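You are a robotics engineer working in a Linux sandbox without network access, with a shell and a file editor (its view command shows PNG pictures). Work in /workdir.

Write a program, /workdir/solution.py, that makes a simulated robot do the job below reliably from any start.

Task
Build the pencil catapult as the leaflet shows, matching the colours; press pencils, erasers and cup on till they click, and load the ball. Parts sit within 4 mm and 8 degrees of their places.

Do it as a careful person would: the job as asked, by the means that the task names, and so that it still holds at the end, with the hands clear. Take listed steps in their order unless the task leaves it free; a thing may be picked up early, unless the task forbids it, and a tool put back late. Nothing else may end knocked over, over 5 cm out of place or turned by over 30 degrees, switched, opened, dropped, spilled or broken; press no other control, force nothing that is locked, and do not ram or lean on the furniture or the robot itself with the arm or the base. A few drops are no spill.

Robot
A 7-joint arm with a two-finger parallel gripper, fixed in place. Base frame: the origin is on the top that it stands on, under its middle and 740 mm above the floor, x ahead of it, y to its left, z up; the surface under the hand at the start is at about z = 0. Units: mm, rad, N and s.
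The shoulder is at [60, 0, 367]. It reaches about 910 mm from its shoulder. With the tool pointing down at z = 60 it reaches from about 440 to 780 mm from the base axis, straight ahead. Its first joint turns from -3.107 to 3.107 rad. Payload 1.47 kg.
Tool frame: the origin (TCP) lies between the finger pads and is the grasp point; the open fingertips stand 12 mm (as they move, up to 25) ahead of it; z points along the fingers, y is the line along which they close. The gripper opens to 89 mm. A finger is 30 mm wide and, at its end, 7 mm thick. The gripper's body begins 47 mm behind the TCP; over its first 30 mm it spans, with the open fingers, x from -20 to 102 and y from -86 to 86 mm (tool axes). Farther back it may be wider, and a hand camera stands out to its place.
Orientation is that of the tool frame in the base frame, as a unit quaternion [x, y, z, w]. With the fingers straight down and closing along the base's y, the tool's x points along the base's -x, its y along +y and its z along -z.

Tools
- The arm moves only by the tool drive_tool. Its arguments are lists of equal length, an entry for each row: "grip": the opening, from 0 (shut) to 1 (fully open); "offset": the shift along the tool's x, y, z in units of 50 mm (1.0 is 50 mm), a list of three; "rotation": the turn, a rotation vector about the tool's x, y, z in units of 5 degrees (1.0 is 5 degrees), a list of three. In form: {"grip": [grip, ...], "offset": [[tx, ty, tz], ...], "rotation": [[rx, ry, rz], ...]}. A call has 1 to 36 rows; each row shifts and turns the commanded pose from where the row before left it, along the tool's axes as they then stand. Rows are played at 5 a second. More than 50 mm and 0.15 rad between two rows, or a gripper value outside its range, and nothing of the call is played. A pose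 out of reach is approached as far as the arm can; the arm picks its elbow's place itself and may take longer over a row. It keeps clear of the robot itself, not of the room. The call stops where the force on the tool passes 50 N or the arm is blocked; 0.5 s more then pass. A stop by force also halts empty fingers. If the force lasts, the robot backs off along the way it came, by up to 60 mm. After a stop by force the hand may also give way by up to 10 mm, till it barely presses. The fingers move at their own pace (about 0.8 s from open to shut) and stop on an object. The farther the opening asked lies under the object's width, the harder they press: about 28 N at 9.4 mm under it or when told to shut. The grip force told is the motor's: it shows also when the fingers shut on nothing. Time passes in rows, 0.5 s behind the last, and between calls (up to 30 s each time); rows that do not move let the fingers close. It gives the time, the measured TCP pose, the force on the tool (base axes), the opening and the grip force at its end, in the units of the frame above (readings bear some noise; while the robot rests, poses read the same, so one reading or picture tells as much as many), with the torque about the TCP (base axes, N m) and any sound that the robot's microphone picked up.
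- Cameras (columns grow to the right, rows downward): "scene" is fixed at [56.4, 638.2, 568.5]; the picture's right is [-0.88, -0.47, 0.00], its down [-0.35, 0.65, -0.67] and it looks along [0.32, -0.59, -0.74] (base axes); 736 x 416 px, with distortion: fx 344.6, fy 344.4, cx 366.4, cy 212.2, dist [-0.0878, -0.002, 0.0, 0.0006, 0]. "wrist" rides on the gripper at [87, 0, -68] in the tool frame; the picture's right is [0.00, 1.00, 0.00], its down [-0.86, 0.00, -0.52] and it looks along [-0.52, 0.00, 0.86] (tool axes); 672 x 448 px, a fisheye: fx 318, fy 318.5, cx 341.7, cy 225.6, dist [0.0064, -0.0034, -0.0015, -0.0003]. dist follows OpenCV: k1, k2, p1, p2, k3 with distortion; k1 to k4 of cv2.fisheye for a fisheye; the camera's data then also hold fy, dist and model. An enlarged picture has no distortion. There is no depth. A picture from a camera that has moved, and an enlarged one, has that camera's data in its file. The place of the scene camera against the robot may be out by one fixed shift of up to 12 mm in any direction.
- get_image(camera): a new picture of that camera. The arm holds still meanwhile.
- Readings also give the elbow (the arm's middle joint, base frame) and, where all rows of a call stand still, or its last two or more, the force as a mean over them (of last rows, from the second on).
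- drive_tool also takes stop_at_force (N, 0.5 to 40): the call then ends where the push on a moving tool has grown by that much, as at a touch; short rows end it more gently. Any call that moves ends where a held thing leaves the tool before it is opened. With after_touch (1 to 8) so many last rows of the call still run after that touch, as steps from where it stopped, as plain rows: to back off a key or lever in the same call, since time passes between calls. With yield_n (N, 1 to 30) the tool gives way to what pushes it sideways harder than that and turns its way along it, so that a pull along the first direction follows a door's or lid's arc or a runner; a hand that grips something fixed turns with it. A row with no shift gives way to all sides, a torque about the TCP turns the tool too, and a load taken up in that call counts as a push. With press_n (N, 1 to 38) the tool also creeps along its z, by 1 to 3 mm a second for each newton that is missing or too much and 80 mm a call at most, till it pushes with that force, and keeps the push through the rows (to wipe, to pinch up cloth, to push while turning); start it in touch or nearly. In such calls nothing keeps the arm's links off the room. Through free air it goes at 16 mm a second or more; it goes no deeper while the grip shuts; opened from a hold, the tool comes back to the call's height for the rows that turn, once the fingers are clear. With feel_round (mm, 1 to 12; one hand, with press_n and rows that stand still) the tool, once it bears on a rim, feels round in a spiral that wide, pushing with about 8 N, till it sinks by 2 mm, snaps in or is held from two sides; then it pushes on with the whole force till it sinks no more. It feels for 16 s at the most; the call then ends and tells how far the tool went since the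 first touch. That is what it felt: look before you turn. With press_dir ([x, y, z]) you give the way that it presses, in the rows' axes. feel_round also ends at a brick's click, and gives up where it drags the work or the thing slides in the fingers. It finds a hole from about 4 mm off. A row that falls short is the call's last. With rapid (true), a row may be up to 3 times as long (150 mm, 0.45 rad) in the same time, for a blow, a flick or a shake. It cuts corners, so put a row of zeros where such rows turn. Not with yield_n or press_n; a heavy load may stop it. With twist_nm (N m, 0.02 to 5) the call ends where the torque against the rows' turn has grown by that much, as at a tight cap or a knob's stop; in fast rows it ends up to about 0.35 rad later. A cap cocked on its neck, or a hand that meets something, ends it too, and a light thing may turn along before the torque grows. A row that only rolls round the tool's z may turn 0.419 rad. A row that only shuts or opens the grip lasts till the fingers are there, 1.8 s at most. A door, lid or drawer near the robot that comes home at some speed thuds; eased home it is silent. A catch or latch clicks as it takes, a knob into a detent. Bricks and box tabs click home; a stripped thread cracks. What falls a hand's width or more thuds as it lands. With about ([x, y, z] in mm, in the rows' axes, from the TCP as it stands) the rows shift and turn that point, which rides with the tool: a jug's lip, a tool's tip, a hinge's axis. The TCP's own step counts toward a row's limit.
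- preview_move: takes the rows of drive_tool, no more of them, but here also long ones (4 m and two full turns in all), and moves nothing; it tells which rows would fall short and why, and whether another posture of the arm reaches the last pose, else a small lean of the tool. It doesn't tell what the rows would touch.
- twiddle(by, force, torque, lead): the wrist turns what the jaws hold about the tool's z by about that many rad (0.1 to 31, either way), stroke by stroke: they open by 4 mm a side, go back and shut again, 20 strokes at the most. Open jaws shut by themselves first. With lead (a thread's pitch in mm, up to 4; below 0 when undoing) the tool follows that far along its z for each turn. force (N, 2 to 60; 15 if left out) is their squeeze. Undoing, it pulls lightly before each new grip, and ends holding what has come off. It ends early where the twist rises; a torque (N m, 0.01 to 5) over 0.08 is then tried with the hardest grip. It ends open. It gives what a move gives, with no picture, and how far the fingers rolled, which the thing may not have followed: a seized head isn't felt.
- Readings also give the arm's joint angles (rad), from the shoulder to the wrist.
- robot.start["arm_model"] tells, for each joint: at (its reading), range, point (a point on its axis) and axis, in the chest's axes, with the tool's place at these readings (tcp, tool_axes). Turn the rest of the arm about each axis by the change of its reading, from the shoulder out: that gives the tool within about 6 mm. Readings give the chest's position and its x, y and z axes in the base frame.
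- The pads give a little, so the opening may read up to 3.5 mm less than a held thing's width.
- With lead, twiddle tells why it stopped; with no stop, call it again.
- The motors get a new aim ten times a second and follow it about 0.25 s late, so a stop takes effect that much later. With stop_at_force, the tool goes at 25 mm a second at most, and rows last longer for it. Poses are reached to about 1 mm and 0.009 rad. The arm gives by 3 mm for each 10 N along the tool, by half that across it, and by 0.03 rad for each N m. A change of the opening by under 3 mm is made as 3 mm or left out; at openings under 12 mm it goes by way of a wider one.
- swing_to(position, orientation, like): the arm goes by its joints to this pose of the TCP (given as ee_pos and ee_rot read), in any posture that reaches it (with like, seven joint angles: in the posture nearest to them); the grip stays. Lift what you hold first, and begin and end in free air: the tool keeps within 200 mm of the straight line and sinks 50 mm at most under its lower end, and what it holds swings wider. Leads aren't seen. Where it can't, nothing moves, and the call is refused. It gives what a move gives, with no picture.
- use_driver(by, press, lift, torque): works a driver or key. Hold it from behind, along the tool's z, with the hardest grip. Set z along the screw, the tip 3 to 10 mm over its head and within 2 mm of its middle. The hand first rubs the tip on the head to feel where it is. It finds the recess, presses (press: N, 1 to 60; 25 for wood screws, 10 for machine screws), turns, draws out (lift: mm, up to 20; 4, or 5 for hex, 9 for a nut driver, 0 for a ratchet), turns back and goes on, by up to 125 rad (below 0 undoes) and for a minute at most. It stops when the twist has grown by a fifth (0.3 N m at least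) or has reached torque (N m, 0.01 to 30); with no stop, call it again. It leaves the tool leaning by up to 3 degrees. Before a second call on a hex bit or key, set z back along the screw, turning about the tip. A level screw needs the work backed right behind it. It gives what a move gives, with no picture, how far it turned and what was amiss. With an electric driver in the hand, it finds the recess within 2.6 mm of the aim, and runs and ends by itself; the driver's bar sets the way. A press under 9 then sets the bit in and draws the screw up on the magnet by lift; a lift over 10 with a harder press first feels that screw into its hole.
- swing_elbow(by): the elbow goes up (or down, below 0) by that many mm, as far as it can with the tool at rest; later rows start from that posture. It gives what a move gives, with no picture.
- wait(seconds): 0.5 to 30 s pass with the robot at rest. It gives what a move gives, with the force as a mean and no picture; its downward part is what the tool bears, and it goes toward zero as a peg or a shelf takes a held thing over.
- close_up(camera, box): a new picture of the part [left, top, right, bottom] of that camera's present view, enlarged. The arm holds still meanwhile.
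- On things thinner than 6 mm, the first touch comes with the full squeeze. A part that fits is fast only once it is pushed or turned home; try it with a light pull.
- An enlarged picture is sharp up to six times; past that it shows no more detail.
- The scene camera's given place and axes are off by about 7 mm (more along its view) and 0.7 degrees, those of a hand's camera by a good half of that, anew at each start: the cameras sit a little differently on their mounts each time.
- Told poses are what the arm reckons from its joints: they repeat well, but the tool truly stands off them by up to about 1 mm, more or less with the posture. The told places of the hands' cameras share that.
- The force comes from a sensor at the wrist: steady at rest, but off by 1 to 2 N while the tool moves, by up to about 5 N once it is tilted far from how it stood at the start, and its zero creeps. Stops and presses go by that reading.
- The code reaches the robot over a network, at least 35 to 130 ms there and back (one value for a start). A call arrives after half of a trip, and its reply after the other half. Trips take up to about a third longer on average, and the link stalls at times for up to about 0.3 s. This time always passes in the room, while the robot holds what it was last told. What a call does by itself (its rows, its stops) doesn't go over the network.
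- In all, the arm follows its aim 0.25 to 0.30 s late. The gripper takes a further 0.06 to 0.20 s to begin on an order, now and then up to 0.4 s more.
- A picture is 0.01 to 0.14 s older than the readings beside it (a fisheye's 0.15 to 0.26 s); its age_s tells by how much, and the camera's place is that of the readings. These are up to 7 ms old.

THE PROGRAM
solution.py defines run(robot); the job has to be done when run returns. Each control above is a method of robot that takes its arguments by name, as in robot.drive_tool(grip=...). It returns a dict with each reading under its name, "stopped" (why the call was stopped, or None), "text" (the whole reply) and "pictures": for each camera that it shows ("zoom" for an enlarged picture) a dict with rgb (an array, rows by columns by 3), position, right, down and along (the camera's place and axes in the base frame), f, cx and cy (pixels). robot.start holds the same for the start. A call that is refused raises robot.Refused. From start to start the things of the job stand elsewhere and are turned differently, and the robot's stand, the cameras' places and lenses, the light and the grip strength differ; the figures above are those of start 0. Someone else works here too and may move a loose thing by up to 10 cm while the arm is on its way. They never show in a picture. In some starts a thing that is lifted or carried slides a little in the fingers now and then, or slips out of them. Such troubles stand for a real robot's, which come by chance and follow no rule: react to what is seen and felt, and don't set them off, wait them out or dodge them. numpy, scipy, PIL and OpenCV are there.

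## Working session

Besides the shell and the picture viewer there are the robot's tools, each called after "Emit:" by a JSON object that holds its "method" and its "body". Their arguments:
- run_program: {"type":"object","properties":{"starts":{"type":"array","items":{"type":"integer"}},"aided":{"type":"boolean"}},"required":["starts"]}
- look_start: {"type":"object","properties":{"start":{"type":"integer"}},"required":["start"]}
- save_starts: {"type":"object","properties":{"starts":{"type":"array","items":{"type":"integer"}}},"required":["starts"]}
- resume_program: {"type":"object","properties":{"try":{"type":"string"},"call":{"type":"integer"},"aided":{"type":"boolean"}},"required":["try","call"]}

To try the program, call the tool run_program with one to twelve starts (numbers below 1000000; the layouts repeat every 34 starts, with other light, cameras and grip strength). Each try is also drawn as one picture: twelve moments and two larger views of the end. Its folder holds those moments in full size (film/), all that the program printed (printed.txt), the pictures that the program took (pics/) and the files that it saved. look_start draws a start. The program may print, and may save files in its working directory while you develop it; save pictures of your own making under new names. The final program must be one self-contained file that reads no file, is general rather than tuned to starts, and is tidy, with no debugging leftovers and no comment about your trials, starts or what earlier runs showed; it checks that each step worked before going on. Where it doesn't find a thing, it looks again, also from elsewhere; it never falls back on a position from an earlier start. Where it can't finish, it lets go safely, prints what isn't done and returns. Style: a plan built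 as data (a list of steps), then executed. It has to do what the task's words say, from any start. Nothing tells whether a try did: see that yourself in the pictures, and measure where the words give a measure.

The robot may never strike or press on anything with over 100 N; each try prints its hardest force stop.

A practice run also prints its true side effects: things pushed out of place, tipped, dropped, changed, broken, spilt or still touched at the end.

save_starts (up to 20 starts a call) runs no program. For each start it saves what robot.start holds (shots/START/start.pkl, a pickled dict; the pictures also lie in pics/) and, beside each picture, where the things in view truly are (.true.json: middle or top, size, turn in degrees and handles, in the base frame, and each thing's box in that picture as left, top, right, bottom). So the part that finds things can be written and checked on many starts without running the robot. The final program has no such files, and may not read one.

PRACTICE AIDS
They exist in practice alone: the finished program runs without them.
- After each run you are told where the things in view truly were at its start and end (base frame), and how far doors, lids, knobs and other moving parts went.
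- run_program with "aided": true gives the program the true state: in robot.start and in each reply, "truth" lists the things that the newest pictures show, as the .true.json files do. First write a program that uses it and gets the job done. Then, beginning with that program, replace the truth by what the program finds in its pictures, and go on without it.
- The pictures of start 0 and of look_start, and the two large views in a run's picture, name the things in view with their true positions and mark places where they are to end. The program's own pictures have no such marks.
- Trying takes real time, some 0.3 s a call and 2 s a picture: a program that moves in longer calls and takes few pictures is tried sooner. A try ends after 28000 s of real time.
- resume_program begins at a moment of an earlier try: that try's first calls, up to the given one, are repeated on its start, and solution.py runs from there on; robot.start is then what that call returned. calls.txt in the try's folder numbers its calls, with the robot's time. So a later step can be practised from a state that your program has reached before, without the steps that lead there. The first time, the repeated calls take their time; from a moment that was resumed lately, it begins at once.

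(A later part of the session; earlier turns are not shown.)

```bash
cd /workdir && wc -l src/*.py && cat tmp/d22.py && cat tmp/d22b.py
```

```text
   174 src/10_geometry.py
    35 src/20_kit.py
   188 src/25_shapes.py
   136 src/30_hand.py
   185 src/35_view.py
   217 src/37_fit.py
   107 src/38_search.py
   302 src/40_arm.py
   285 src/50_plan.py
   189 src/55_scene.py
   536 src/60_build.py
  2354 total
exec(open('/workdir/dev/offline.py').read())
import time
for spec in sys.argv[1:]:
    run,k=spec.split(':'); k=int(k)
    arm,scene=state(run,k); step=PLAN[k]; scene.find=scene.inspect=lambda t: None; arm.shunned=[]; arm.joints=np.array([1,0.3,0,2.2,0,0.8,0.]); arm.load=None
    b=Builder(arm,scene); t=time.time()
    try:
        p=b.choose(step); th=p.thing
        print(spec,th.shape.name,th.place,th.pose[:3,2],'as',p.pick.part[:3,2],'last',p.last,f'c={p.cost:.1f} op',p.pick.opening,'z',p.pick.tool[:3,2],'y',p.pick.tool[:3,1],p.pick.tool[:3,3],'side',round(scene.space(th).side_gap(p.pick.tool,p.pick.opening),1),f'{time.time()-t:.0f}s',flush=True)
    except Trouble as e: print(spec,e,f'{time.time()-t:.0f}s',flush=True)
exec(open('/workdir/dev/offline.py').read())
import time
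arm,scene=state('027_start22',16); step=PLAN[16]; arm.shunned=[]
th=[t for t in scene.things if t.shape is step.shape][0]
space=scene.space(th); st=slewed(space,th); print([p[:3,2] for p,c in st])
names={id(s):k for k,s in enumerate(space.solids.solids)}
for fine in (False,True):
    holds=Holds.of(th.shape,fine); holds=holds.only(holds.widths<20)
    e=End(space,holds,st,(15,8),th)
    ok=np.isfinite(e.costs); print('probe ok',ok.sum(),sorted(set(holds.attitudes[ok.any(1)].tolist())))
    e.weigh_postures(ok.any(1)); ok=np.isfinite(e.costs); print('posture ok',ok.sum())
    res={}
    for i,k in zip(*np.nonzero(ok)):
        tool=e.tools[i,k]; w=holds.widths[i]
        g=min(space.hand_gap(tool,w+8+12),space.hand_gap(tool,th.shape.squeezed_width(w)))
        key=(float(holds.attitudes[i]),int(k))
        if g>res.get(key,(-99,))[0]: res[key]=(g,i)
    for key,(g,i) in sorted(res.items(),key=lambda x:-x[1][0])[:10]:
        k=key[1]; tool=e.tools[i,k]
        ways=list(e.ways_in(i,k)); 
        worst=[]
        for c,(pts,m) in enumerate(Hand.clusters(36)):
            D=space.solids.distances(apply(tool,pts))-m; a,b=np.unravel_index(D.argmin(),D.shape); worst.append((round(float(D.min()),1),space.solids.solids[a].pose[:3,3].round().tolist()))
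        print(key,round(g,1),tool[:3,3].round(),tool[:3,2],tool[:3,0],'fits',holds.fits(i),'ways',len(ways),[round(float(space.arm_gap(q)),1) for q in e.postures[key]], e.examine(i,k,arm.joints) is not None,min(worst))
```

```bash
cd /workdir && cat src/50_plan.py
```

```text
# ------------------------------------------------------------------------------ planning the grips

class Holds:
    """Ways in which the hand can hold a shape: tool poses in its frame, with widths, costs and attitudes."""

    def __init__(self, shape, found):
        self.shape = shape
        self.poses, self.widths, self.costs, self.attitudes = map(np.array, zip(*found))

    @classmethod
    @functools.cache
    def of(cls, shape, fine):
        return cls(shape, [(pose, grip.width, cost + 2 * rank, rank * 1000 + tilt)
                           for rank, grip in enumerate(shape.grips)
                           for tilt in np.arange(-180, 180, 7.5 if fine else 15)
                           for pose, cost in cls.along(grip, tilt, fine)])

    @staticmethod
    def along(grip, tilt, fine):
        axes, tip, (first, last) = pointing_down(0, tilt), fingertip(grip.width), grip.span
        line = axes[2]
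        across = np.cross(EY, line) * (-1 if line[0] > 0 else 1)
        deepest = PAD_HALF_WIDTH * abs(across[0]) + tip * across[2]
        reaches = [reach for reach in grip.reaches if reach is None or tilt % 180]
        if fine:
            reaches = np.arange(min(filter(None, grip.reaches)), 27, 2.)
        for reach in reaches:
            offset = (tip - 14) * across[2] if reach is None else deepest - reach
            chord = across * offset + np.arange(-60, 60, 0.25)[:, None] * line
            chord = chord[(abs(chord[:, 0]) <= PAD_HALF_WIDTH) & (abs(chord[:, 2] - tip + 20) <= 20)]
            for start in np.arange(first - 32, last, 2 if fine else 4):
                low, high = max(first, start), min(last, start + len(chord) / 4)
                if high - low >= 9:
                    cost = (max(0, min(24, last - first) - (high - low)) / 7 + abs(low + high - first - last) / 40
                            + max(0, min(7, grip.reaches[0] or 7) - (reach or 7)) / 3)
                    yield grip.pose @ frame(axes @ (start * line - chord[0]), axes), cost

    def only(self, some):
        found = list(zip(self.poses[some], self.widths[some], self.costs[some], self.attitudes[some]))
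        return Holds(self.shape, found) if found else None

    def fits(self, index):
        """Whether the part keeps clear of the rest of the hand."""
        return Hand.clearance(Obstacles(self.shape.solids), self.poses[index], self.widths[index] + 8) > 0.5


@dataclass
class Stop:
    """Where the hand grips or lets go, the pose above from which it comes, and the opening that it has room for."""
    part: np.ndarray
    tool: np.ndarray
    above: np.ndarray
    joints: np.ndarray
    opening: float
    cost: float


def ways_out(tool, corners):
    """Paths from a tool's pose at a part to clear above it: straight up, and off the work also back along the tool."""
    lowest, on_work = apply(tool, slab((-15, 15), (-20, 20), [25]))[:, 2].min(), over_work(corners)
    rise = max((PENCIL_TIP + 22 if on_work else 58) - corners[:, 2].min(), corners[:, 2].max() + 16 - lowest, 30)
    ways = [UP] + [-tool[:3, 2]] * bool(not on_work and 0.5 < -tool[2, 2] < 0.99)
    return [[shifted(tool, way / way[2] * height) for height in np.linspace(8, rise, int(rise / 12) + 1)]
            for way in ways]


class End:
    """One end of a transfer: what each hold costs with the part at each of some (pose, cost).

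    gaps: by how much the fingers should be able to open there, best first.
    thing: what is picked up there. The open fingers have to pass it, and the camera should have it in sight.
    """

    def __init__(self, space, holds, goals, gaps, thing=None):
        parts, costs = zip(*[(variant, cost) for pose, cost in goals for variant in holds.shape.variants(pose)])
        self.space, self.holds, self.parts = space, holds, np.array(parts)
        self.gaps, self.thing, self.stops, self.postures = gaps, thing, {}, {}
        self.tools = self.parts[None] @ holds.poses[:, None]
        lean = np.degrees(np.arccos(np.clip(-self.tools[..., 2, 2], -1, 1)))
        self.costs = np.where(lean < 93, np.array(costs) + 1.2 * (lean / 45) ** 2, np.inf)
        for width in np.unique(holds.widths):
            i, k = np.nonzero(np.isfinite(self.costs) & (holds.widths == width)[:, None])
            side = (width + gaps[-1]) / 2 + 7
            probes = np.vstack([slab((-15, 15), (-side, side), [fingertip(width)]), slab([0], (-58, 58), [-45]),
                                slab((-32, 32), [0], [-77]), [(103, 0, -60), (-59, 0, -84)]])
            points = probes @ self.tools[i, k, :3, :3].transpose(0, 2, 1) + self.tools[i, k, None, :3, 3]
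            blocked = (space.solids.nearest(points.reshape(-1, 3)) < 0.8).reshape(-1, len(probes)).any(1)
            self.costs[i[blocked], k[blocked]] = np.inf

    def weigh_postures(self, usable):
        """Finds the arm's postures for each attitude of the tool that is still in the running."""
        self.costs[~usable] = np.inf
        pairs = {(self.holds.attitudes[i], k): i for i, k in zip(*np.nonzero(np.isfinite(self.costs)))}
        found = self.space.model.postures([self.space.arm.kit @ self.tools[i, k] for (_, k), i in pairs.items()])
        for (attitude, k), postures in zip(pairs, found):
            self.postures[attitude, k] = postures
            strain = min(map(self.space.model.strain, postures), default=np.inf)
            self.costs[self.holds.attitudes == attitude, k] += strain

    def stop(self, i, k, near):
        """Checks one hold at one pose in full, with its way in; gives a Stop or None."""
        if (i, k) not in self.stops:
            self.stops[i, k] = self.examine(i, k, near)
            self.costs[i, k] += self.stops[i, k].cost if self.stops[i, k] else np.inf
        return self.stops[i, k]

    def rule_out(self, i, k, within):
        """Drops the holds that put the tool in the same attitude and within a distance of this one."""
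        near = norm(self.tools[:, k, :3, 3] - self.tools[i, k, :3, 3]) < within
        self.costs[near & (self.holds.attitudes == self.holds.attitudes[i]), k] = np.inf

    def ways_in(self, i, k):
        """The starts of the free, straight ways to a hold, with the opening that has room on them and their cost."""
        space, tool, width = self.space, self.tools[i, k], self.holds.widths[i]
        corners = apply(self.parts[k], self.holds.shape.corners)
        core = apply(self.parts[k], self.holds.shape.core) - tool[:3, 3]
        shut = min(space.hand_gap(tool, opening) for opening in {width, self.holds.shape.squeezed_width(width)})
        if self.thing:
            planned, lying = (abs(apply(inverse(tool) @ pose, self.holds.shape.corners)[:, 1]).max()
                              for pose in (self.parts[k], self.thing.pose))
            width += round(2 * max(0, lying - planned))
        for gap in self.gaps:
            room = min(shut, space.hand_gap(tool, width + gap))
            for path in ways_out(tool, corners) if room >= 0.9 else ():
                slants = norm((path[-1] - tool)[:2, 3]) > 1
                if all(space.hand_gap(pose, width + gap) > 0.9
                       and (not slants or space.solids.clearance(core + pose[:3, 3]) > 1) for pose in path):
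                    cost = 0.15 * max(0, 4 - room) + 0.1 * (self.gaps[0] - gap) + 0.8 * slants
                    if self.thing:
                        cost += 1.2 * max(0, 2.6 - space.side_gap(tool, width + gap))
                        cost += 1.5 * (not space.sees(path[-1], corners))
                    yield path[-1], width + gap, cost
        self.rule_out(i, k, 0.9 - room)

    def examine(self, i, k, near):
        space, tool, above = self.space, self.tools[i, k], None
        seeds = sorted(self.postures[self.holds.attitudes[i], k],
                       key=lambda q: space.model.strain(q) + 0.2 * abs(q - near).max())
        for above, opening, cost in self.ways_in(i, k):
            for seed in seeds:
                low = space.follow(tool, seed)
                high = None if low is None else space.follow(above, low)
                if high is not None and space.serves(low) and space.serves(high):
                    cost += 0.5 * space.model.strain(high) + 0.1 * abs(high - near).max() + abs(high - low).max() ** 2
                    return Stop(self.parts[k], tool, above, high, opening, cost)
        if above is not None:
            self.rule_out(i, k, 15)
        return None


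@dataclass
class Transfer:
    """One pick and place. It is the last one if it takes the thing to its place in the work."""
    thing: Thing
    width: float
    pick: Stop
    place: Stop
    cost: float
    last: bool = False


def slewed(space, thing):
    """The (pose, cost) into which closing fingers can turn a lying thing."""
    turns = [(frame(thing.place, turn(UP, yaw)) @ shifted(thing.pose, -thing.place), abs(yaw) / 15)
             for yaw in (20, -20, 35, -35, 50, -50) if thing.shape.slews and abs(thing.pose[2, 2]) < 0.8]
    return [(pose, cost) for pose, cost in turns if space.solids.nearest(apply(pose, thing.shape.core)).min() > 0]


def plan_transfer(space, thing, goals, fine=False, askew=False):
    """The cheapest Transfer of a thing to one of some (pose, cost), or None."""
    holds, starts = Holds.of(thing.shape, fine), slewed(space, thing) if askew else [(thing.pose, 0)]
    if not starts or not goals:
        return None
    if askew:
        holds = holds.only(holds.widths == thing.shape.grips[0].width)
    holds = holds.only(np.isfinite(End(space, holds, starts, (15, 8)).costs.min(1)))
    if holds is None:
        return None
    picks, places = End(space, holds, starts, (15, 8), thing), End(space, holds, goals, (8,))
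    usable = np.isfinite(picks.costs.min(1) + places.costs.min(1))
    picks.weigh_postures(usable)
    places.weigh_postures(np.isfinite(picks.costs.min(1)))
    best, least, slack, fitting = None, np.inf, 0.5, set()
    for _ in range(4000):
        totals = holds.costs + picks.costs.min(1) + places.costs.min(1)
        i = totals.argmin()
        if totals[i] >= least - slack:
            break
        if i not in fitting and not holds.fits(i):
            picks.costs[i] = np.inf
            continue
        fitting.add(i)
        j, k = picks.costs[i].argmin(), places.costs[i].argmin()
        pick = picks.stop(i, j, space.arm.joints)
        place = pick and places.stop(i, k, pick.joints)
        slack += 0.015 * bool(place)
        if place and holds.costs[i] + picks.costs[i, j] + places.costs[i, k] < least:
            least = holds.costs[i] + picks.costs[i, j] + places.costs[i, k]
            best = Transfer(thing, holds.widths[i], pick, place, least)
    return best


def plan_stop(space, shape, hold, width, goals, gap=8):
    """The cheapest Stop at one of some (pose, cost) for one given hold, or None."""
    end = End(space, Holds(shape, [(hold, width, 0, 0)]), goals, (gap,))
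    end.weigh_postures(np.array([True]))
    while np.isfinite(end.costs.min()):
        k = end.costs[0].argmin()
        if (0, k) in end.stops:
            return end.stops[0, k]
        end.stop(0, k, space.arm.joints)
    return None


def rest_poses(shape, spot):
    """The poses in which a shape can be set down on a spot, in groups of one attitude."""
    groups = []
    for tip in (0, 90) if shape.tips else (0,):
        yaws = range(0, 360, 45) if tip or not shape.round else (0,)
        poses = [shape.about_middle(turn(UP, yaw) @ turn(EY, tip)) for yaw in yaws if yaw < 180 or not shape.reversible]
        groups.append([shifted(pose, spot - shape.middle * [1, 1, 0] - apply(pose, shape.corners)[:, 2].min() * UP)
                       for pose in poses])
    return groups[shape in PENCIL.values():]


def plan_regrip(space, thing, goals, spots):
    """The first of the Transfers that take an awkwardly lying thing to one of the goals, or None.

    It tries by way of one free spot, then with a finer choice of holds, then askew, then by way of two spots.
    """
    @functools.cache
    def stage(stops):
        """The poses that lie so many Transfers before the goals, with their costs."""
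        rests = []
        for group in (group for spot in spots for group in rest_poses(thing.shape, spot)) if stops else ():
            onward = [(pose, plan_transfer(space, Thing(thing.shape, pose), stage(stops - 1))) for pose in group]
            rests += sorted([(pose, way.cost) for pose, way in onward if way], key=lambda rest: rest[1])[:2]
        return rests if stops else goals

    fine, askew = dict(fine=True), dict(askew=True)
    for stops, options in ((1, {}), (0, fine), (1, fine), (1, askew), (1, fine | askew), (2, {}), (2, fine)):
        transfer = plan_transfer(space, thing, stage(stops), **options)
        if transfer:
            transfer.last = not stops
            return transfer
    return None


def plan_shove(space, around, thing):
    """A Stop beside a hemmed-in thing, and a push with shut fingertips to where more holds fit; or None.

    space holds the thing, and around does not.
    """
    shape, corners = thing.shape, apply(thing.pose, thing.shape.corners)

    def room_after(shift):
        if any(around.solids.nearest(apply(shifted(thing.pose, share * shift + UP), shape.core)).min() < 1
               for share in np.linspace(0.1, 1, 10)):
            return 0
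        return np.isfinite(End(around, Holds.of(shape, False), [(shifted(thing.pose, shift), 0)], (15,)).costs).sum()

    def beside(axes, way):
        height = corners[:, 2].min() + 3 - (slab((-15.5, 15.5), (-7, 7), [25]) @ axes[2]).min()
        place = (thing.place - 20 * axes[:, 2]) * [1, 1, 0] + height * UP
        reach = ((thing.place - corners) @ way).max()
        tools = (frame(place - (reach + back) * way, axes) for back in range(6, 27, 4))
        return next((tool for tool in tools if space.hand_gap(tool, 0) > 1.5), None)

    shifts = [(room_after(shift), shift) for length in (25, 50) for shift in circle(length, 0, 16)]
    for room, shift in sorted(shifts, key=lambda option: -option[0]):
        for tilt, yaw in itertools.product((0, 20, 40, -20, 55, 70), range(0, 360, 30)) if room else ():
            tool = beside(pointing_down(yaw, tilt), unit(shift))
            if tool is None:
                continue
            push = shift + 4 * unit(shift)
            if any(around.hand_gap(shifted(tool, share * push), 0) < 1.5 for share in np.linspace(0, 1, 8)):
                continue
            for path, low in itertools.product(ways_out(tool, corners), space.postures([tool])[0]):
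                ends = [space.follow(pose, low) for pose in (path[-1], shifted(tool, push))]
                if (all(space.hand_gap(pose, 0) > 1.5 for pose in path)
                        and all(q is not None and space.serves(q) for q in ends)):
                    return Stop(thing.pose, tool, path[-1], ends[0], 0, 0), push
    return None
```

```bash
cd /workdir && cat src/60_build.py
```

```text
# ---------------------------------------------------------------------------------------- the plan

@dataclass(frozen=True, eq=False)
class Step:
    """One part of one of the leaflet's steps.

    goal: where the part ends. mouth: the height at which it meets the work. join: how it goes on.
    mate: a shape and its pose in the work, to take aim by. on_arm: whether it swivels with the throwing arm.
    """
    number: int
    shape: Shape
    where: str
    goal: np.ndarray
    mouth: float
    join: str
    mate: tuple = None
    on_arm: bool = False

    @property
    def goals(self):
        """Where the hand may let go of the part, as (pose, cost)."""
        return [(shifted(self.goal, drop * UP), drop / 5) for drop in ((4, 7, 11) if self.join == 'lay' else (0,))]

    def __str__(self):
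        return f'step {self.number}, {self.shape.name} {self.where}'


ALONG = turn(UP, 90)
PENCIL_FOOT, TUBE_FOOT, BLOCK_FOOT, AXLE, KEEPER_FOOT, ERASER_FOOT = 14.2, 28.7, 64.3, 77.3, 81.8, 92.3
ARM_SEAT = frame((0, -25, AXLE), ALONG)
CUP_SEAT = frame(apply(ARM_SEAT, ARM_PEG))
PAIRS = {'on blue and green': 36, 'on yellow and red': -36}
PLAN = (
    [Step(2, PENCIL[colour], 'in its socket', frame((x, y, PENCIL_FOOT)), BASE_TOP, 'press',
          (RING[colour], frame((x, y, BASE_TOP)))) for colour, (x, y) in SOCKETS.items()]
    + [Step(3, TUBE, f'on the {colour} pencil', frame((x, y, TUBE_FOOT)), PENCIL_TIP, 'slide')
       for colour, (x, y) in SOCKETS.items()]
    + [Step(4, BLOCK, pair, frame((x, -25, BLOCK_FOOT), ALONG), PENCIL_TIP, 'slide') for pair, x in PAIRS.items()]
    + [Step(5, THROWER, 'in the notches', ARM_SEAT, KEEPER_FOOT, 'slide')]
    + [Step(6, KEEPER, pair, frame((x, -25, KEEPER_FOOT), ALONG), PENCIL_TIP, 'slide') for pair, x in PAIRS.items()]
    + [Step(7, ERASER[colour], 'on its pencil', frame((x, y, ERASER_FOOT)), PENCIL_TIP, 'press')
       for colour, (x, y) in SOCKETS.items()]
    + [Step(8, CUP, "on the arm's peg", CUP_SEAT, CUP_SEAT[2, 3] + 7, 'press', (THROWER, ARM_SEAT), True),
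       Step(9, BALL, 'in the cup', shifted(CUP_SEAT, 20.8 * UP), CUP_SEAT[2, 3] + 20, 'lay', (CUP, CUP_SEAT), True)])


# ------------------------------------------------------------------------------------ doing the work

def least_change(shape, old, new):
    """The motion that takes a shape from one pose to another, leaving out any turn that does not show."""
    if not shape.round:
        return new @ inverse(old)
    axes = np.eye(3) if shape is BALL else swing_onto(old[:3, 2], new[:3, 2])
    return frame(apply(new, shape.middle) - axes @ apply(old, shape.middle), axes)


class Builder:
    """Carries out the steps."""
    ATTEMPTS = 8

    def __init__(self, arm, scene):
        self.arm, self.scene = arm, scene
        self.thing = self.held = self.width = self.stop = self.free_force = None
        self.parts, self.clicks_before, self.misses = {}, 0, 0

    # -- getting a part into the hand

    def choose(self, step):
        """The next Transfer toward a step's goal."""
        scene = self.scene
        loose = [thing for thing in scene.things if thing.shape is step.shape and not thing.fitted]
        for thing in scene.missing():
            if thing.last_place is not None or thing in loose and all(other.pose is None for other in loose):
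                scene.find(thing)
        loose = sorted((thing for thing in loose if thing.pose is not None),
                       key=lambda thing: norm(thing.place - step.goal[:3, 3]))
        if not loose:
            raise Trouble(f'the {step.shape.name} is nowhere in sight')
        for thing in loose:
            transfer = plan_transfer(scene.space(thing), thing, step.goals)
            if transfer:
                transfer.last = True
                return transfer
        for thing in loose:
            transfer = plan_regrip(scene.space(thing), thing, step.goals, scene.free_spots(thing))
            if transfer:
                return transfer
        self.arm.shunned.clear()
        self.misses += 1
        for thing in loose:
            scene.inspect(thing)
            if self.misses > 1:
                self.shove(thing)
        raise Trouble(f'no hold serves for the {step.shape.name}')

    def shove(self, thing):
        """Pushes a hemmed-in thing out with the fingertips, if they can get at it."""
        arm = self.arm
        stop, push = plan_shove(self.scene.space(), self.scene.space(thing), thing) or (None, None)
        if stop:
            arm.set_grip(0)
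            self.go_over(stop)
            if not self.approach(stop.tool, stop_at_force=5):
                thing.lose()
                arm.line(shifted(stop.tool, push), step=2, stop_at_force=4)
                arm.line(stop.tool, stop_at_force=5)
            arm.line(stop.above)

    def go_over(self, stop):
        self.stop = stop
        self.scene.space().travel(stop.above, stop.joints)

    def approach(self, pose, **options):
        """A straight move at the present Stop, which is shunned from now on if the arm cannot make it."""
        stopped = self.arm.line(pose, **options)
        if stopped == Arm.FELL_SHORT:
            self.arm.shunned.append((self.stop.joints, 0.2))
        return stopped

    def side_view(self, thing, stop):
        """A pose and its posture, beside a Stop's upper pose, from which the thing shows too; or None."""
        space, corners = self.scene.space(), apply(thing.pose, thing.shape.corners)
        for side, up in ((60, 35), (-60, 35), (40, 15), (-40, 15)):
            aside = shifted(stop.above, side * unit(stop.above[:3, 1] * [1, 1, 0]) + up * UP)
            joints = space.follow(aside, stop.joints)
            if (joints is not None and space.hand_gap(aside, stop.opening) > 8 and space.serves(joints, 8)
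                    and self.scene.space(thing).sees(aside, corners) and space.is_free(joints, stop.joints)):
                return aside, joints
        return None

    def measure_on_the_way(self, thing, stop):
        """Goes to over a Stop and measures the thing in two close views, the second from there if it shows."""
        arm, scene, corners, self.stop = self.arm, self.scene, apply(thing.pose, thing.shape.corners), stop
        if not scene.space(thing).sees(stop.above, corners):
            scene.inspect(thing)
            self.go_over(stop)
            arm.set_grip(stop.opening)
            return
        aside = self.side_view(thing, stop)
        if aside:
            scene.space().travel(*aside)
        else:
            scene.look_closely(corners, [thing.place - apply(stop.above, arm.mount[:3, 3])])
        arm.set_grip(stop.opening)
        first = arm.close_up(corners)
        if not aside:
            self.go_over(stop)
        if self.approach(stop.above, rest=1):
            raise Trouble('the hand did not get there')
        scene.check(arm.picture(), thing)
        scene.measure(thing, [first, arm.close_up(corners)])

    def reach_in(self, tool, rise, opening, space):
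        """Brings the open fingers round a thing, slowly and off centre where room is short; False if they are stopped."""
        tight = space.side_gap(tool, opening) < 3
        if tight:
            tool = max((tool @ frame((0, y, 0)) for y in (0, 1, -1, 2, -2)),
                       key=lambda pose: min(space.side_gap(pose, opening), 3 - 0.3 * norm((pose - tool)[:3, 3])))
        if self.approach(shifted(tool, rise)):
            return False
        if tight:
            near = shifted(tool, 18 * unit(rise))
            if self.approach(near, rest=2, stop_at_force=6):
                return False
            tool = shifted(tool, self.trim(near))
        return not self.approach(tool, step=2.5 if tight else 40, stop_at_force=6)

    def pick_up(self, transfer):
        """Measures a thing and takes it; False if what was seen calls for a new plan."""
        arm, scene, thing, pick, width = self.arm, self.scene, transfer.thing, transfer.pick, transfer.width
        before, lost, shape = thing.pose, len(scene.missing()), thing.shape
        self.measure_on_the_way(thing, pick)
        change = least_change(shape, before, thing.pose)
        tool, space = change @ pick.tool, scene.space(thing)
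        if (len(scene.missing()) > lost or norm(tool[:3, 3] - pick.tool[:3, 3]) > 5
                or norm(rotvec(change[:3, :3])) > 0.12
                or min(space.hand_gap(tool, opening) for opening in (pick.opening, shape.squeezed_width(width))) < 0.2):
            return False
        rise = pick.above[:3, 3] - pick.tool[:3, 3]
        above, in_work = shifted(tool, rise), over_work(apply(thing.pose, shape.corners))
        if not self.reach_in(tool, rise, pick.opening, space):
            arm.line(above)
            raise Trouble(f'the fingers met something beside the {shape.name}')
        off, self.free_force = inverse(arm.pose) @ tool, arm.force
        arm.set_grip(width - 14)
        if not arm.holding or arm.opening > width + 2.5:
            arm.set_grip(pick.opening)
            arm.line(above)
            raise Trouble(f'the {shape.name} was not gripped')
        self.thing, self.width = thing, width
        self.held = frame(off[:3, 3] * [1, 0, 1]) @ inverse(pick.tool) @ pick.part
        arm.load = apply(self.held, shape.skin)
        thing.lose()
        if in_work and (arm.line(shifted(tool, 5 * unit(rise)), stop_at_force=8) or self.push[2] < -1.8):
            arm.line(tool, stop_at_force=5)
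            self.let_go(pick)
            raise Trouble(f'the {shape.name} is stuck in the work')
        stopped = arm.line(shifted(tool, 22 * unit(rise)), stop_at_force=20) or arm.line(above)
        if stopped:
            raise Trouble(f'the {shape.name} did not come up: {stopped}')
        self.feel_hold()
        return True

    def fetch(self, step):
        """Gets a part into the hand in a hold that serves for the step; gives the Stop at its goal."""
        for _ in range(8):
            transfer = self.choose(step)
            if self.pick_up(transfer):
                if transfer.last:
                    return transfer.place
                self.set_down(transfer.place)
        raise Trouble(f'the {step.shape.name} cannot be brought into a good hold')

    # -- carrying it

    def feel_hold(self):
        arm, thing = self.arm, self.thing
        thing.last_place = apply(arm.pose @ self.held, thing.shape.middle)
        if not arm.holding:
            self.thing = arm.load = None
            raise Trouble(f'the {thing.shape.name} slipped out of the fingers')

    def measure_hold(self):
        """Measures how the thing sits in the fingers."""
        arm, shape = self.arm, self.thing.shape
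        self.feel_hold()
        if shape.soft:
            shape = shape.squeezed(self.held[1, :3], min(1, (arm.opening + 0.5) / self.width))
        pose, screens = arm.pose @ self.held, self.scene.screens()
        corners = apply(pose, shape.corners)
        fit = fit_held(shape, pose, arm.pose, arm.close_up(corners), screens)
        if fit.support < 0.72:
            view = arm.close_up(np.vstack([corners, corners - 35 * UP]))
            for sideways in ((0,), (-12, 0, 12))[:1 + (fit.support < 0.5)]:
                slid = fit_slid(shape, pose, arm.pose, view, screens, sideways)
                if (slid.support > max(fit.support + 0.15, 0.65) and slid.count > 12
                        and norm(apply(slid.pose, shape.corners) - corners).max() > 6):
                    fit = slid
        self.held = inverse(arm.pose) @ fit.pose
        arm.load = apply(self.held, shape.skin)

    def carry_to(self, stop):
        """Carries the held thing to over a Stop; gives the tool's pose that puts it there."""
        arm, shape = self.arm, self.thing.shape
        if stop is None:
            arm.shunned.clear()
            raise Trouble(f'the {shape.name} cannot be put there in this hold')
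        self.go_over(stop)
        arm.pause()
        self.measure_hold()
        return least_change(shape, arm.pose @ self.held, stop.part) @ arm.pose

    def sight(self, shape, pose):
        """How far a shape in the work is seen to lie from its pose, sideways."""
        arm, scene = self.arm, self.scene
        mate = [thing for thing in scene.things if thing.shape is shape]
        start = mate[0].pose if mate and shape.round else pose
        held = [solid.moved(arm.pose @ self.held) for solid in self.thing.shape.solids]
        spot = apply(arm.pose @ self.held, self.thing.shape.middle) * [1, 1, 0] + pose[2, 3] * UP
        view = arm.close_up(spot + circle(24, 0, 8))
        fit = fit_shape(shape, start, [view], Obstacles(scene.solids(*mate) + held), (4.5, 3, 1.5, 0.8),
                        (2, 2, 0.05, 0.05, 0.05, 0.3), frame(spot))
        seen = fit.pose if fit.support > 0.5 and fit.count > 12 else start
        return ((seen - pose)[:3, 3] if shape.round else apply(seen @ inverse(pose), spot) - spot) * [1, 1, 0]

    # -- putting it on

    @property
    def push(self):
        """The force of the work on the hand."""
        return self.arm.force - self.free_force

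    def trim(self, pose):
        """The level shift that makes up for most of the error with which the arm has reached a pose."""
        return np.clip(pose[:3, 3] - self.arm.pose[:3, 3], -2, 2) * [0.6, 0.6, 0]

    def hover(self, tool, height):
        """Comes down to a height over a pose; gives the pose to aim at, trimmed by the error that the arm shows."""
        arm = self.arm
        start = np.clip(arm.pose[2, 3] - tool[2, 3], height + 8, height + 32)
        if (self.approach(shifted(tool, start * UP))
                or self.approach(shifted(tool, height * UP), rest=2, stop_at_force=6)):
            raise Trouble('the hand met something on its way in')
        self.free_force = arm.force
        return shifted(tool, self.trim(tool))

    def bear_down(self, limit, floor, done):
        """Pushes down in short steps, giving way sideways, till done(), a force, or the tool's lowest height."""
        arm = self.arm
        for _ in range(16):
            sideways = np.clip(0.3 * self.push, -1.5, 1.5) * [1, 1, 0]
            arm.line(shifted(arm.commanded, sideways - (3.5 if self.push[2] < 8 < limit / 2 else 2.2) * UP), rest=2)
            if done():
                return True
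            if self.push[2] > limit or arm.pose[2, 3] < floor:
                break
        return False

    def ease_off(self):
        self.arm.line(self.arm.pose)
        if self.free_force is not None and 2 < self.push[2] < 12:
            self.arm.line(shifted(self.arm.commanded, 0.35 * self.push[2] * UP))

    def slide(self, tool, height, short=2.2):
        """Lowers the held part to its seat, or that much short of it, and works it free where it catches."""
        arm, clicks = self.arm, self.arm.clicks
        if self.scene.space().hand_gap(tool, self.width) < -0.5:
            raise Trouble(f'the {self.thing.shape.name} has slid too far in the fingers')
        aim, seat = self.hover(tool, height), tool[2, 3] + short
        for _ in range(5):
            arm.line(shifted(aim, -1.5 * UP), stop_at_force=4)
            caught = arm.pose[2, 3]
            if caught < seat or arm.clicks > clicks:
                return
            if not self.bear_down(9, seat, lambda: arm.pose[2, 3] < caught - 2 and self.push[2] < 3):
                self.ease_off()
                if arm.pose[2, 3] < seat or arm.clicks > clicks:
                    return
                arm.feel_round(4, 9)
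            aim = shifted(aim, (arm.commanded[:3, 3] - aim[:3, 3]) * [1, 1, 0])
        raise Trouble(f'the {self.thing.shape.name} jammed')

    def press(self, tool, height):
        arm, clicks = self.arm, self.arm.clicks
        self.slide(tool, height, min(6, height / 2 - 0.7))
        if arm.clicks == clicks:
            self.bear_down(32, tool[2, 3] - 6, lambda: arm.clicks > clicks)
        self.ease_off()

    def lay(self, tool, _):
        """Comes down as far toward a pose as leaves the fingers room to open."""
        space = self.scene.space()
        roomy = (height for height in range(12) if all(space.hand_gap(shifted(tool, height * UP), opening) > 2.5
                                                       for opening in (self.width, self.stop.opening)))
        self.hover(tool, next(roomy, 12))

    def let_go(self, stop):
        arm, thing = self.arm, self.thing
        self.feel_hold()
        thing.pose = arm.pose @ self.held
        arm.set_grip(stop.opening)
        self.thing = arm.load = None
        arm.line(shifted(arm.pose, stop.above[:3, 3] - stop.tool[:3, 3]), step=20, rest=1)

    def set_down(self, stop):
        arm, tool = self.arm, self.carry_to(stop)
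        try:
            arm.line(shifted(self.hover(tool, 9), -3 * UP), step=2, stop_at_force=3)
        except Trouble:
            if norm(arm.pose[:3, 3] - tool[:3, 3]) > 38:
                raise
        self.ease_off()
        self.let_go(stop)

    def tamp(self, thing):
        """Presses a part home with the fingertips."""
        arm, shape = self.arm, thing.shape
        top = shape.corners[:, 2].max() + fingertip(shape.crown)
        hold = frame((0, 0 if shape.crown else 2.5, top), pointing_down(0))
        stop = plan_stop(self.scene.space(thing), shape, hold, shape.crown, [(frame(thing.pose[:3, 3]), 0)], 0)
        if stop is None:
            raise Trouble(f'the fingertips cannot get at the {shape.name}')
        self.go_over(stop)
        arm.set_grip(shape.crown)
        arm.line(shifted(self.hover(stop.tool, 8), -12 * UP), stop_at_force=4)
        self.bear_down(38, stop.tool[2, 3] - 14, lambda: self.clicked)
        arm.line(stop.above, step=20, rest=1)

    # -- checking and trying again

    @property
    def clicked(self):
        return self.arm.clicks > self.clicks_before

    def height_over_seat(self, step, thing):
        """Looks for a part at its place, from up to three sides; gives how far it is short of home, or None."""
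        arm, shape, sights, found = self.arm, step.shape, [], None
        corners, screens = apply(step.goal, shape.corners), self.scene.screens(thing)
        for _ in range(3):
            if sights:
                self.scene.look_closely(corners, sights)
            view = arm.close_up(corners)
            sights.append(step.goal[:3, 3] - view.eye)
            for lift in (0, 8) if step.join == 'press' else (0,):
                fit = fit_shape(shape, shifted(step.goal, lift * UP), [view], screens, (4, 2, 1.2, 0.8),
                                (1.2, 1.2, 3, 1, 1, 1))
                off = apply(fit.pose, shape.middle) - apply(step.goal, shape.middle)
                near = norm(off[:2]) < (9 if step.on_arm else 3.5) and -3 < off[2] < 16
                if fit.support > 0.5 and fit.count > 14 and near:
                    thing.pose, found = fit.pose, off[2]
                    if found < 3:
                        return found
        return found

    def install(self, step):
        """Fetches a part unless one is in the hand, joins it to the work, and lets go."""
        stop = self.fetch(step) if self.thing is None else self.stop_with_hold(step.goals)
        self.parts[step] = self.thing
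        tool = self.carry_to(stop)
        if step.mate:
            tool = shifted(tool, self.sight(*step.mate))
        self.clicks_before = self.arm.clicks
        getattr(self, step.join)(tool, step.mouth + 3 - apply(stop.part, step.shape.corners)[:, 2].min())
        self.let_go(stop)

    def secure(self, step):
        """Checks that a step's part is in its place, and presses it home if it has not clicked."""
        thing = self.parts[step]
        height = self.height_over_seat(step, thing)
        if height is not None and step.join == 'press' and not (self.clicked and height < 3):
            self.tamp(thing)
            height = self.height_over_seat(step, thing)
        if height is None and step.join == 'press' and self.clicked:
            thing.lose()
            self.scene.find(thing)
            if thing.pose is None or norm(thing.place - apply(step.goal, step.shape.middle)) < 12:
                thing.pose, height = step.goal, 0
        if height is None or height > 3:
            thing.lose()
            del self.parts[step]
            raise Trouble(f'the {step.shape.name} is not in its place')
        thing.fitted = True

    def line_up(self):
        """Nudges the cup back over the post, from both sides, if the throwing arm has swivelled."""
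        arm, (step, cup) = self.arm, next(item for item in self.parts.items() if item[0].shape is CUP)
        riders = [thing for on, thing in self.parts.items() if on.on_arm]
        for _ in range(3):
            if self.height_over_seat(step, cup) is None or abs(cup.pose[0, 3]) < 2.5:
                return
            width = CUP.grips[0].width
            stop = plan_stop(self.scene.space(*riders), replace(CUP, spins=2), frame(30 * UP, pointing_down(90)), width,
                             step.goals, 26)
            if stop is None:
                return
            self.go_over(stop)
            arm.set_grip(stop.opening)
            if not self.approach(stop.tool, stop_at_force=5):
                arm.set_grip(width + 1)
                arm.set_grip(stop.opening)
            arm.line(stop.above, step=20, rest=1)

    def was_left_there(self, step):
        """Whether a step's part left the fingers over its place."""
        thing = self.parts.get(step)
        return (thing not in (None, self.thing) and thing.place is not None
                and norm((thing.place - step.goal[:3, 3])[:2]) < 40)

    def stop_with_hold(self, goals, shape=None):
        return plan_stop(self.scene.space(), shape or self.thing.shape, inverse(self.held), self.width, goals)

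    def put_aside(self):
        """Sets the held thing down on a free spot: at rest if the hold allows, or else as low as it can."""
        shape, spots = self.thing.shape, self.scene.free_spots(self.thing)
        stop = self.stop_with_hold([(pose, 0) for spot in spots for group in rest_poses(shape, spot) for pose in group])
        if stop is None:
            poses = [grounded(shape, spot, pointing_down(yaw, tilt) @ self.held[:3, :3])
                     for spot in spots for yaw in range(0, 360, 45) for tilt in range(-60, 61, 20)]
            goals = [(shifted(pose, lift * UP), (apply(pose, shape.middle)[2] + 3 * lift) / 5)
                     for pose in poses for lift in (0, 12)]
            stop = self.stop_with_hold(goals, replace(shape, spins=1, reversible=False))
        self.set_down(stop)

    def rise(self):
        """Lifts the hand, and what it holds, straight up out of the work; False if it is held back."""
        arm = self.arm
        low = apply(arm.pose, slab((-15, 15), (-20, 20), [25]) if arm.load is None else arm.load)
        lack = (PENCIL_TIP + 22 if over_work(low) else 58) - low[:, 2].min()
        return lack < 5 or not arm.line(shifted(arm.pose, lack * UP), stop_at_force=9)

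    def release(self):
        """Opens the fingers where they are, and rises."""
        self.ease_off()
        if self.thing is not None:
            self.thing.last_place = apply(self.arm.pose @ self.held, self.thing.shape.middle)
            self.arm.set_grip(self.width + 8)
        self.thing = self.arm.load = None
        self.rise()

    def recover(self, keep_hold):
        """Gets the hand clear after a failed attempt."""
        with contextlib.suppress(Trouble):
            if self.thing is not None:
                self.feel_hold()
        if not self.rise():
            self.release()
        with contextlib.suppress(Trouble):
            if self.thing is not None and not keep_hold:
                self.measure_hold()
                self.put_aside()

    def carry_out(self, step):
        self.clicks_before, self.misses = self.arm.clicks, 0
        self.arm.shunned.clear()
        for attempt in range(1, self.ATTEMPTS + 1):
            try:
                if not self.was_left_there(step):
                    self.install(step)
                self.secure(step)
                if step.on_arm:
                    self.line_up()
                return
            except Trouble as trouble:
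                self.recover(keep_hold=attempt % 2)
                if attempt == self.ATTEMPTS:
                    raise
                print(f'Trying again ({step}): {trouble}.')

    def withdraw(self):
        """Puts down what the hand may still hold, and moves it clear."""
        arm = self.arm
        self.recover(keep_hold=False)
        if self.thing is not None:
            arm.line(shifted(arm.pose, -250 * UP), stop_at_force=3)
            self.release()
        for height in (100, 50):
            clear = shifted(arm.pose, height * UP)
            if self.scene.space().follow(clear, arm.joints) is not None:
                arm.line(clear, stop_at_force=10)
                break


def run(robot):
    arm = Arm(robot)
    builder, left = Builder(arm, Scene(arm)), list(PLAN)
    try:
        find_kit(arm)
        builder.scene.set_up()
        while left:
            builder.carry_out(left[0])
            left.pop(0)
    except (Trouble, robot.Refused) as trouble:
        print(f'Stopped: {trouble}.')
    with contextlib.suppress(Trouble, robot.Refused):
        builder.withdraw()
    print('Not done: ' + '; '.join(map(str, left)) if left else 'The catapult is built and loaded.')
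```

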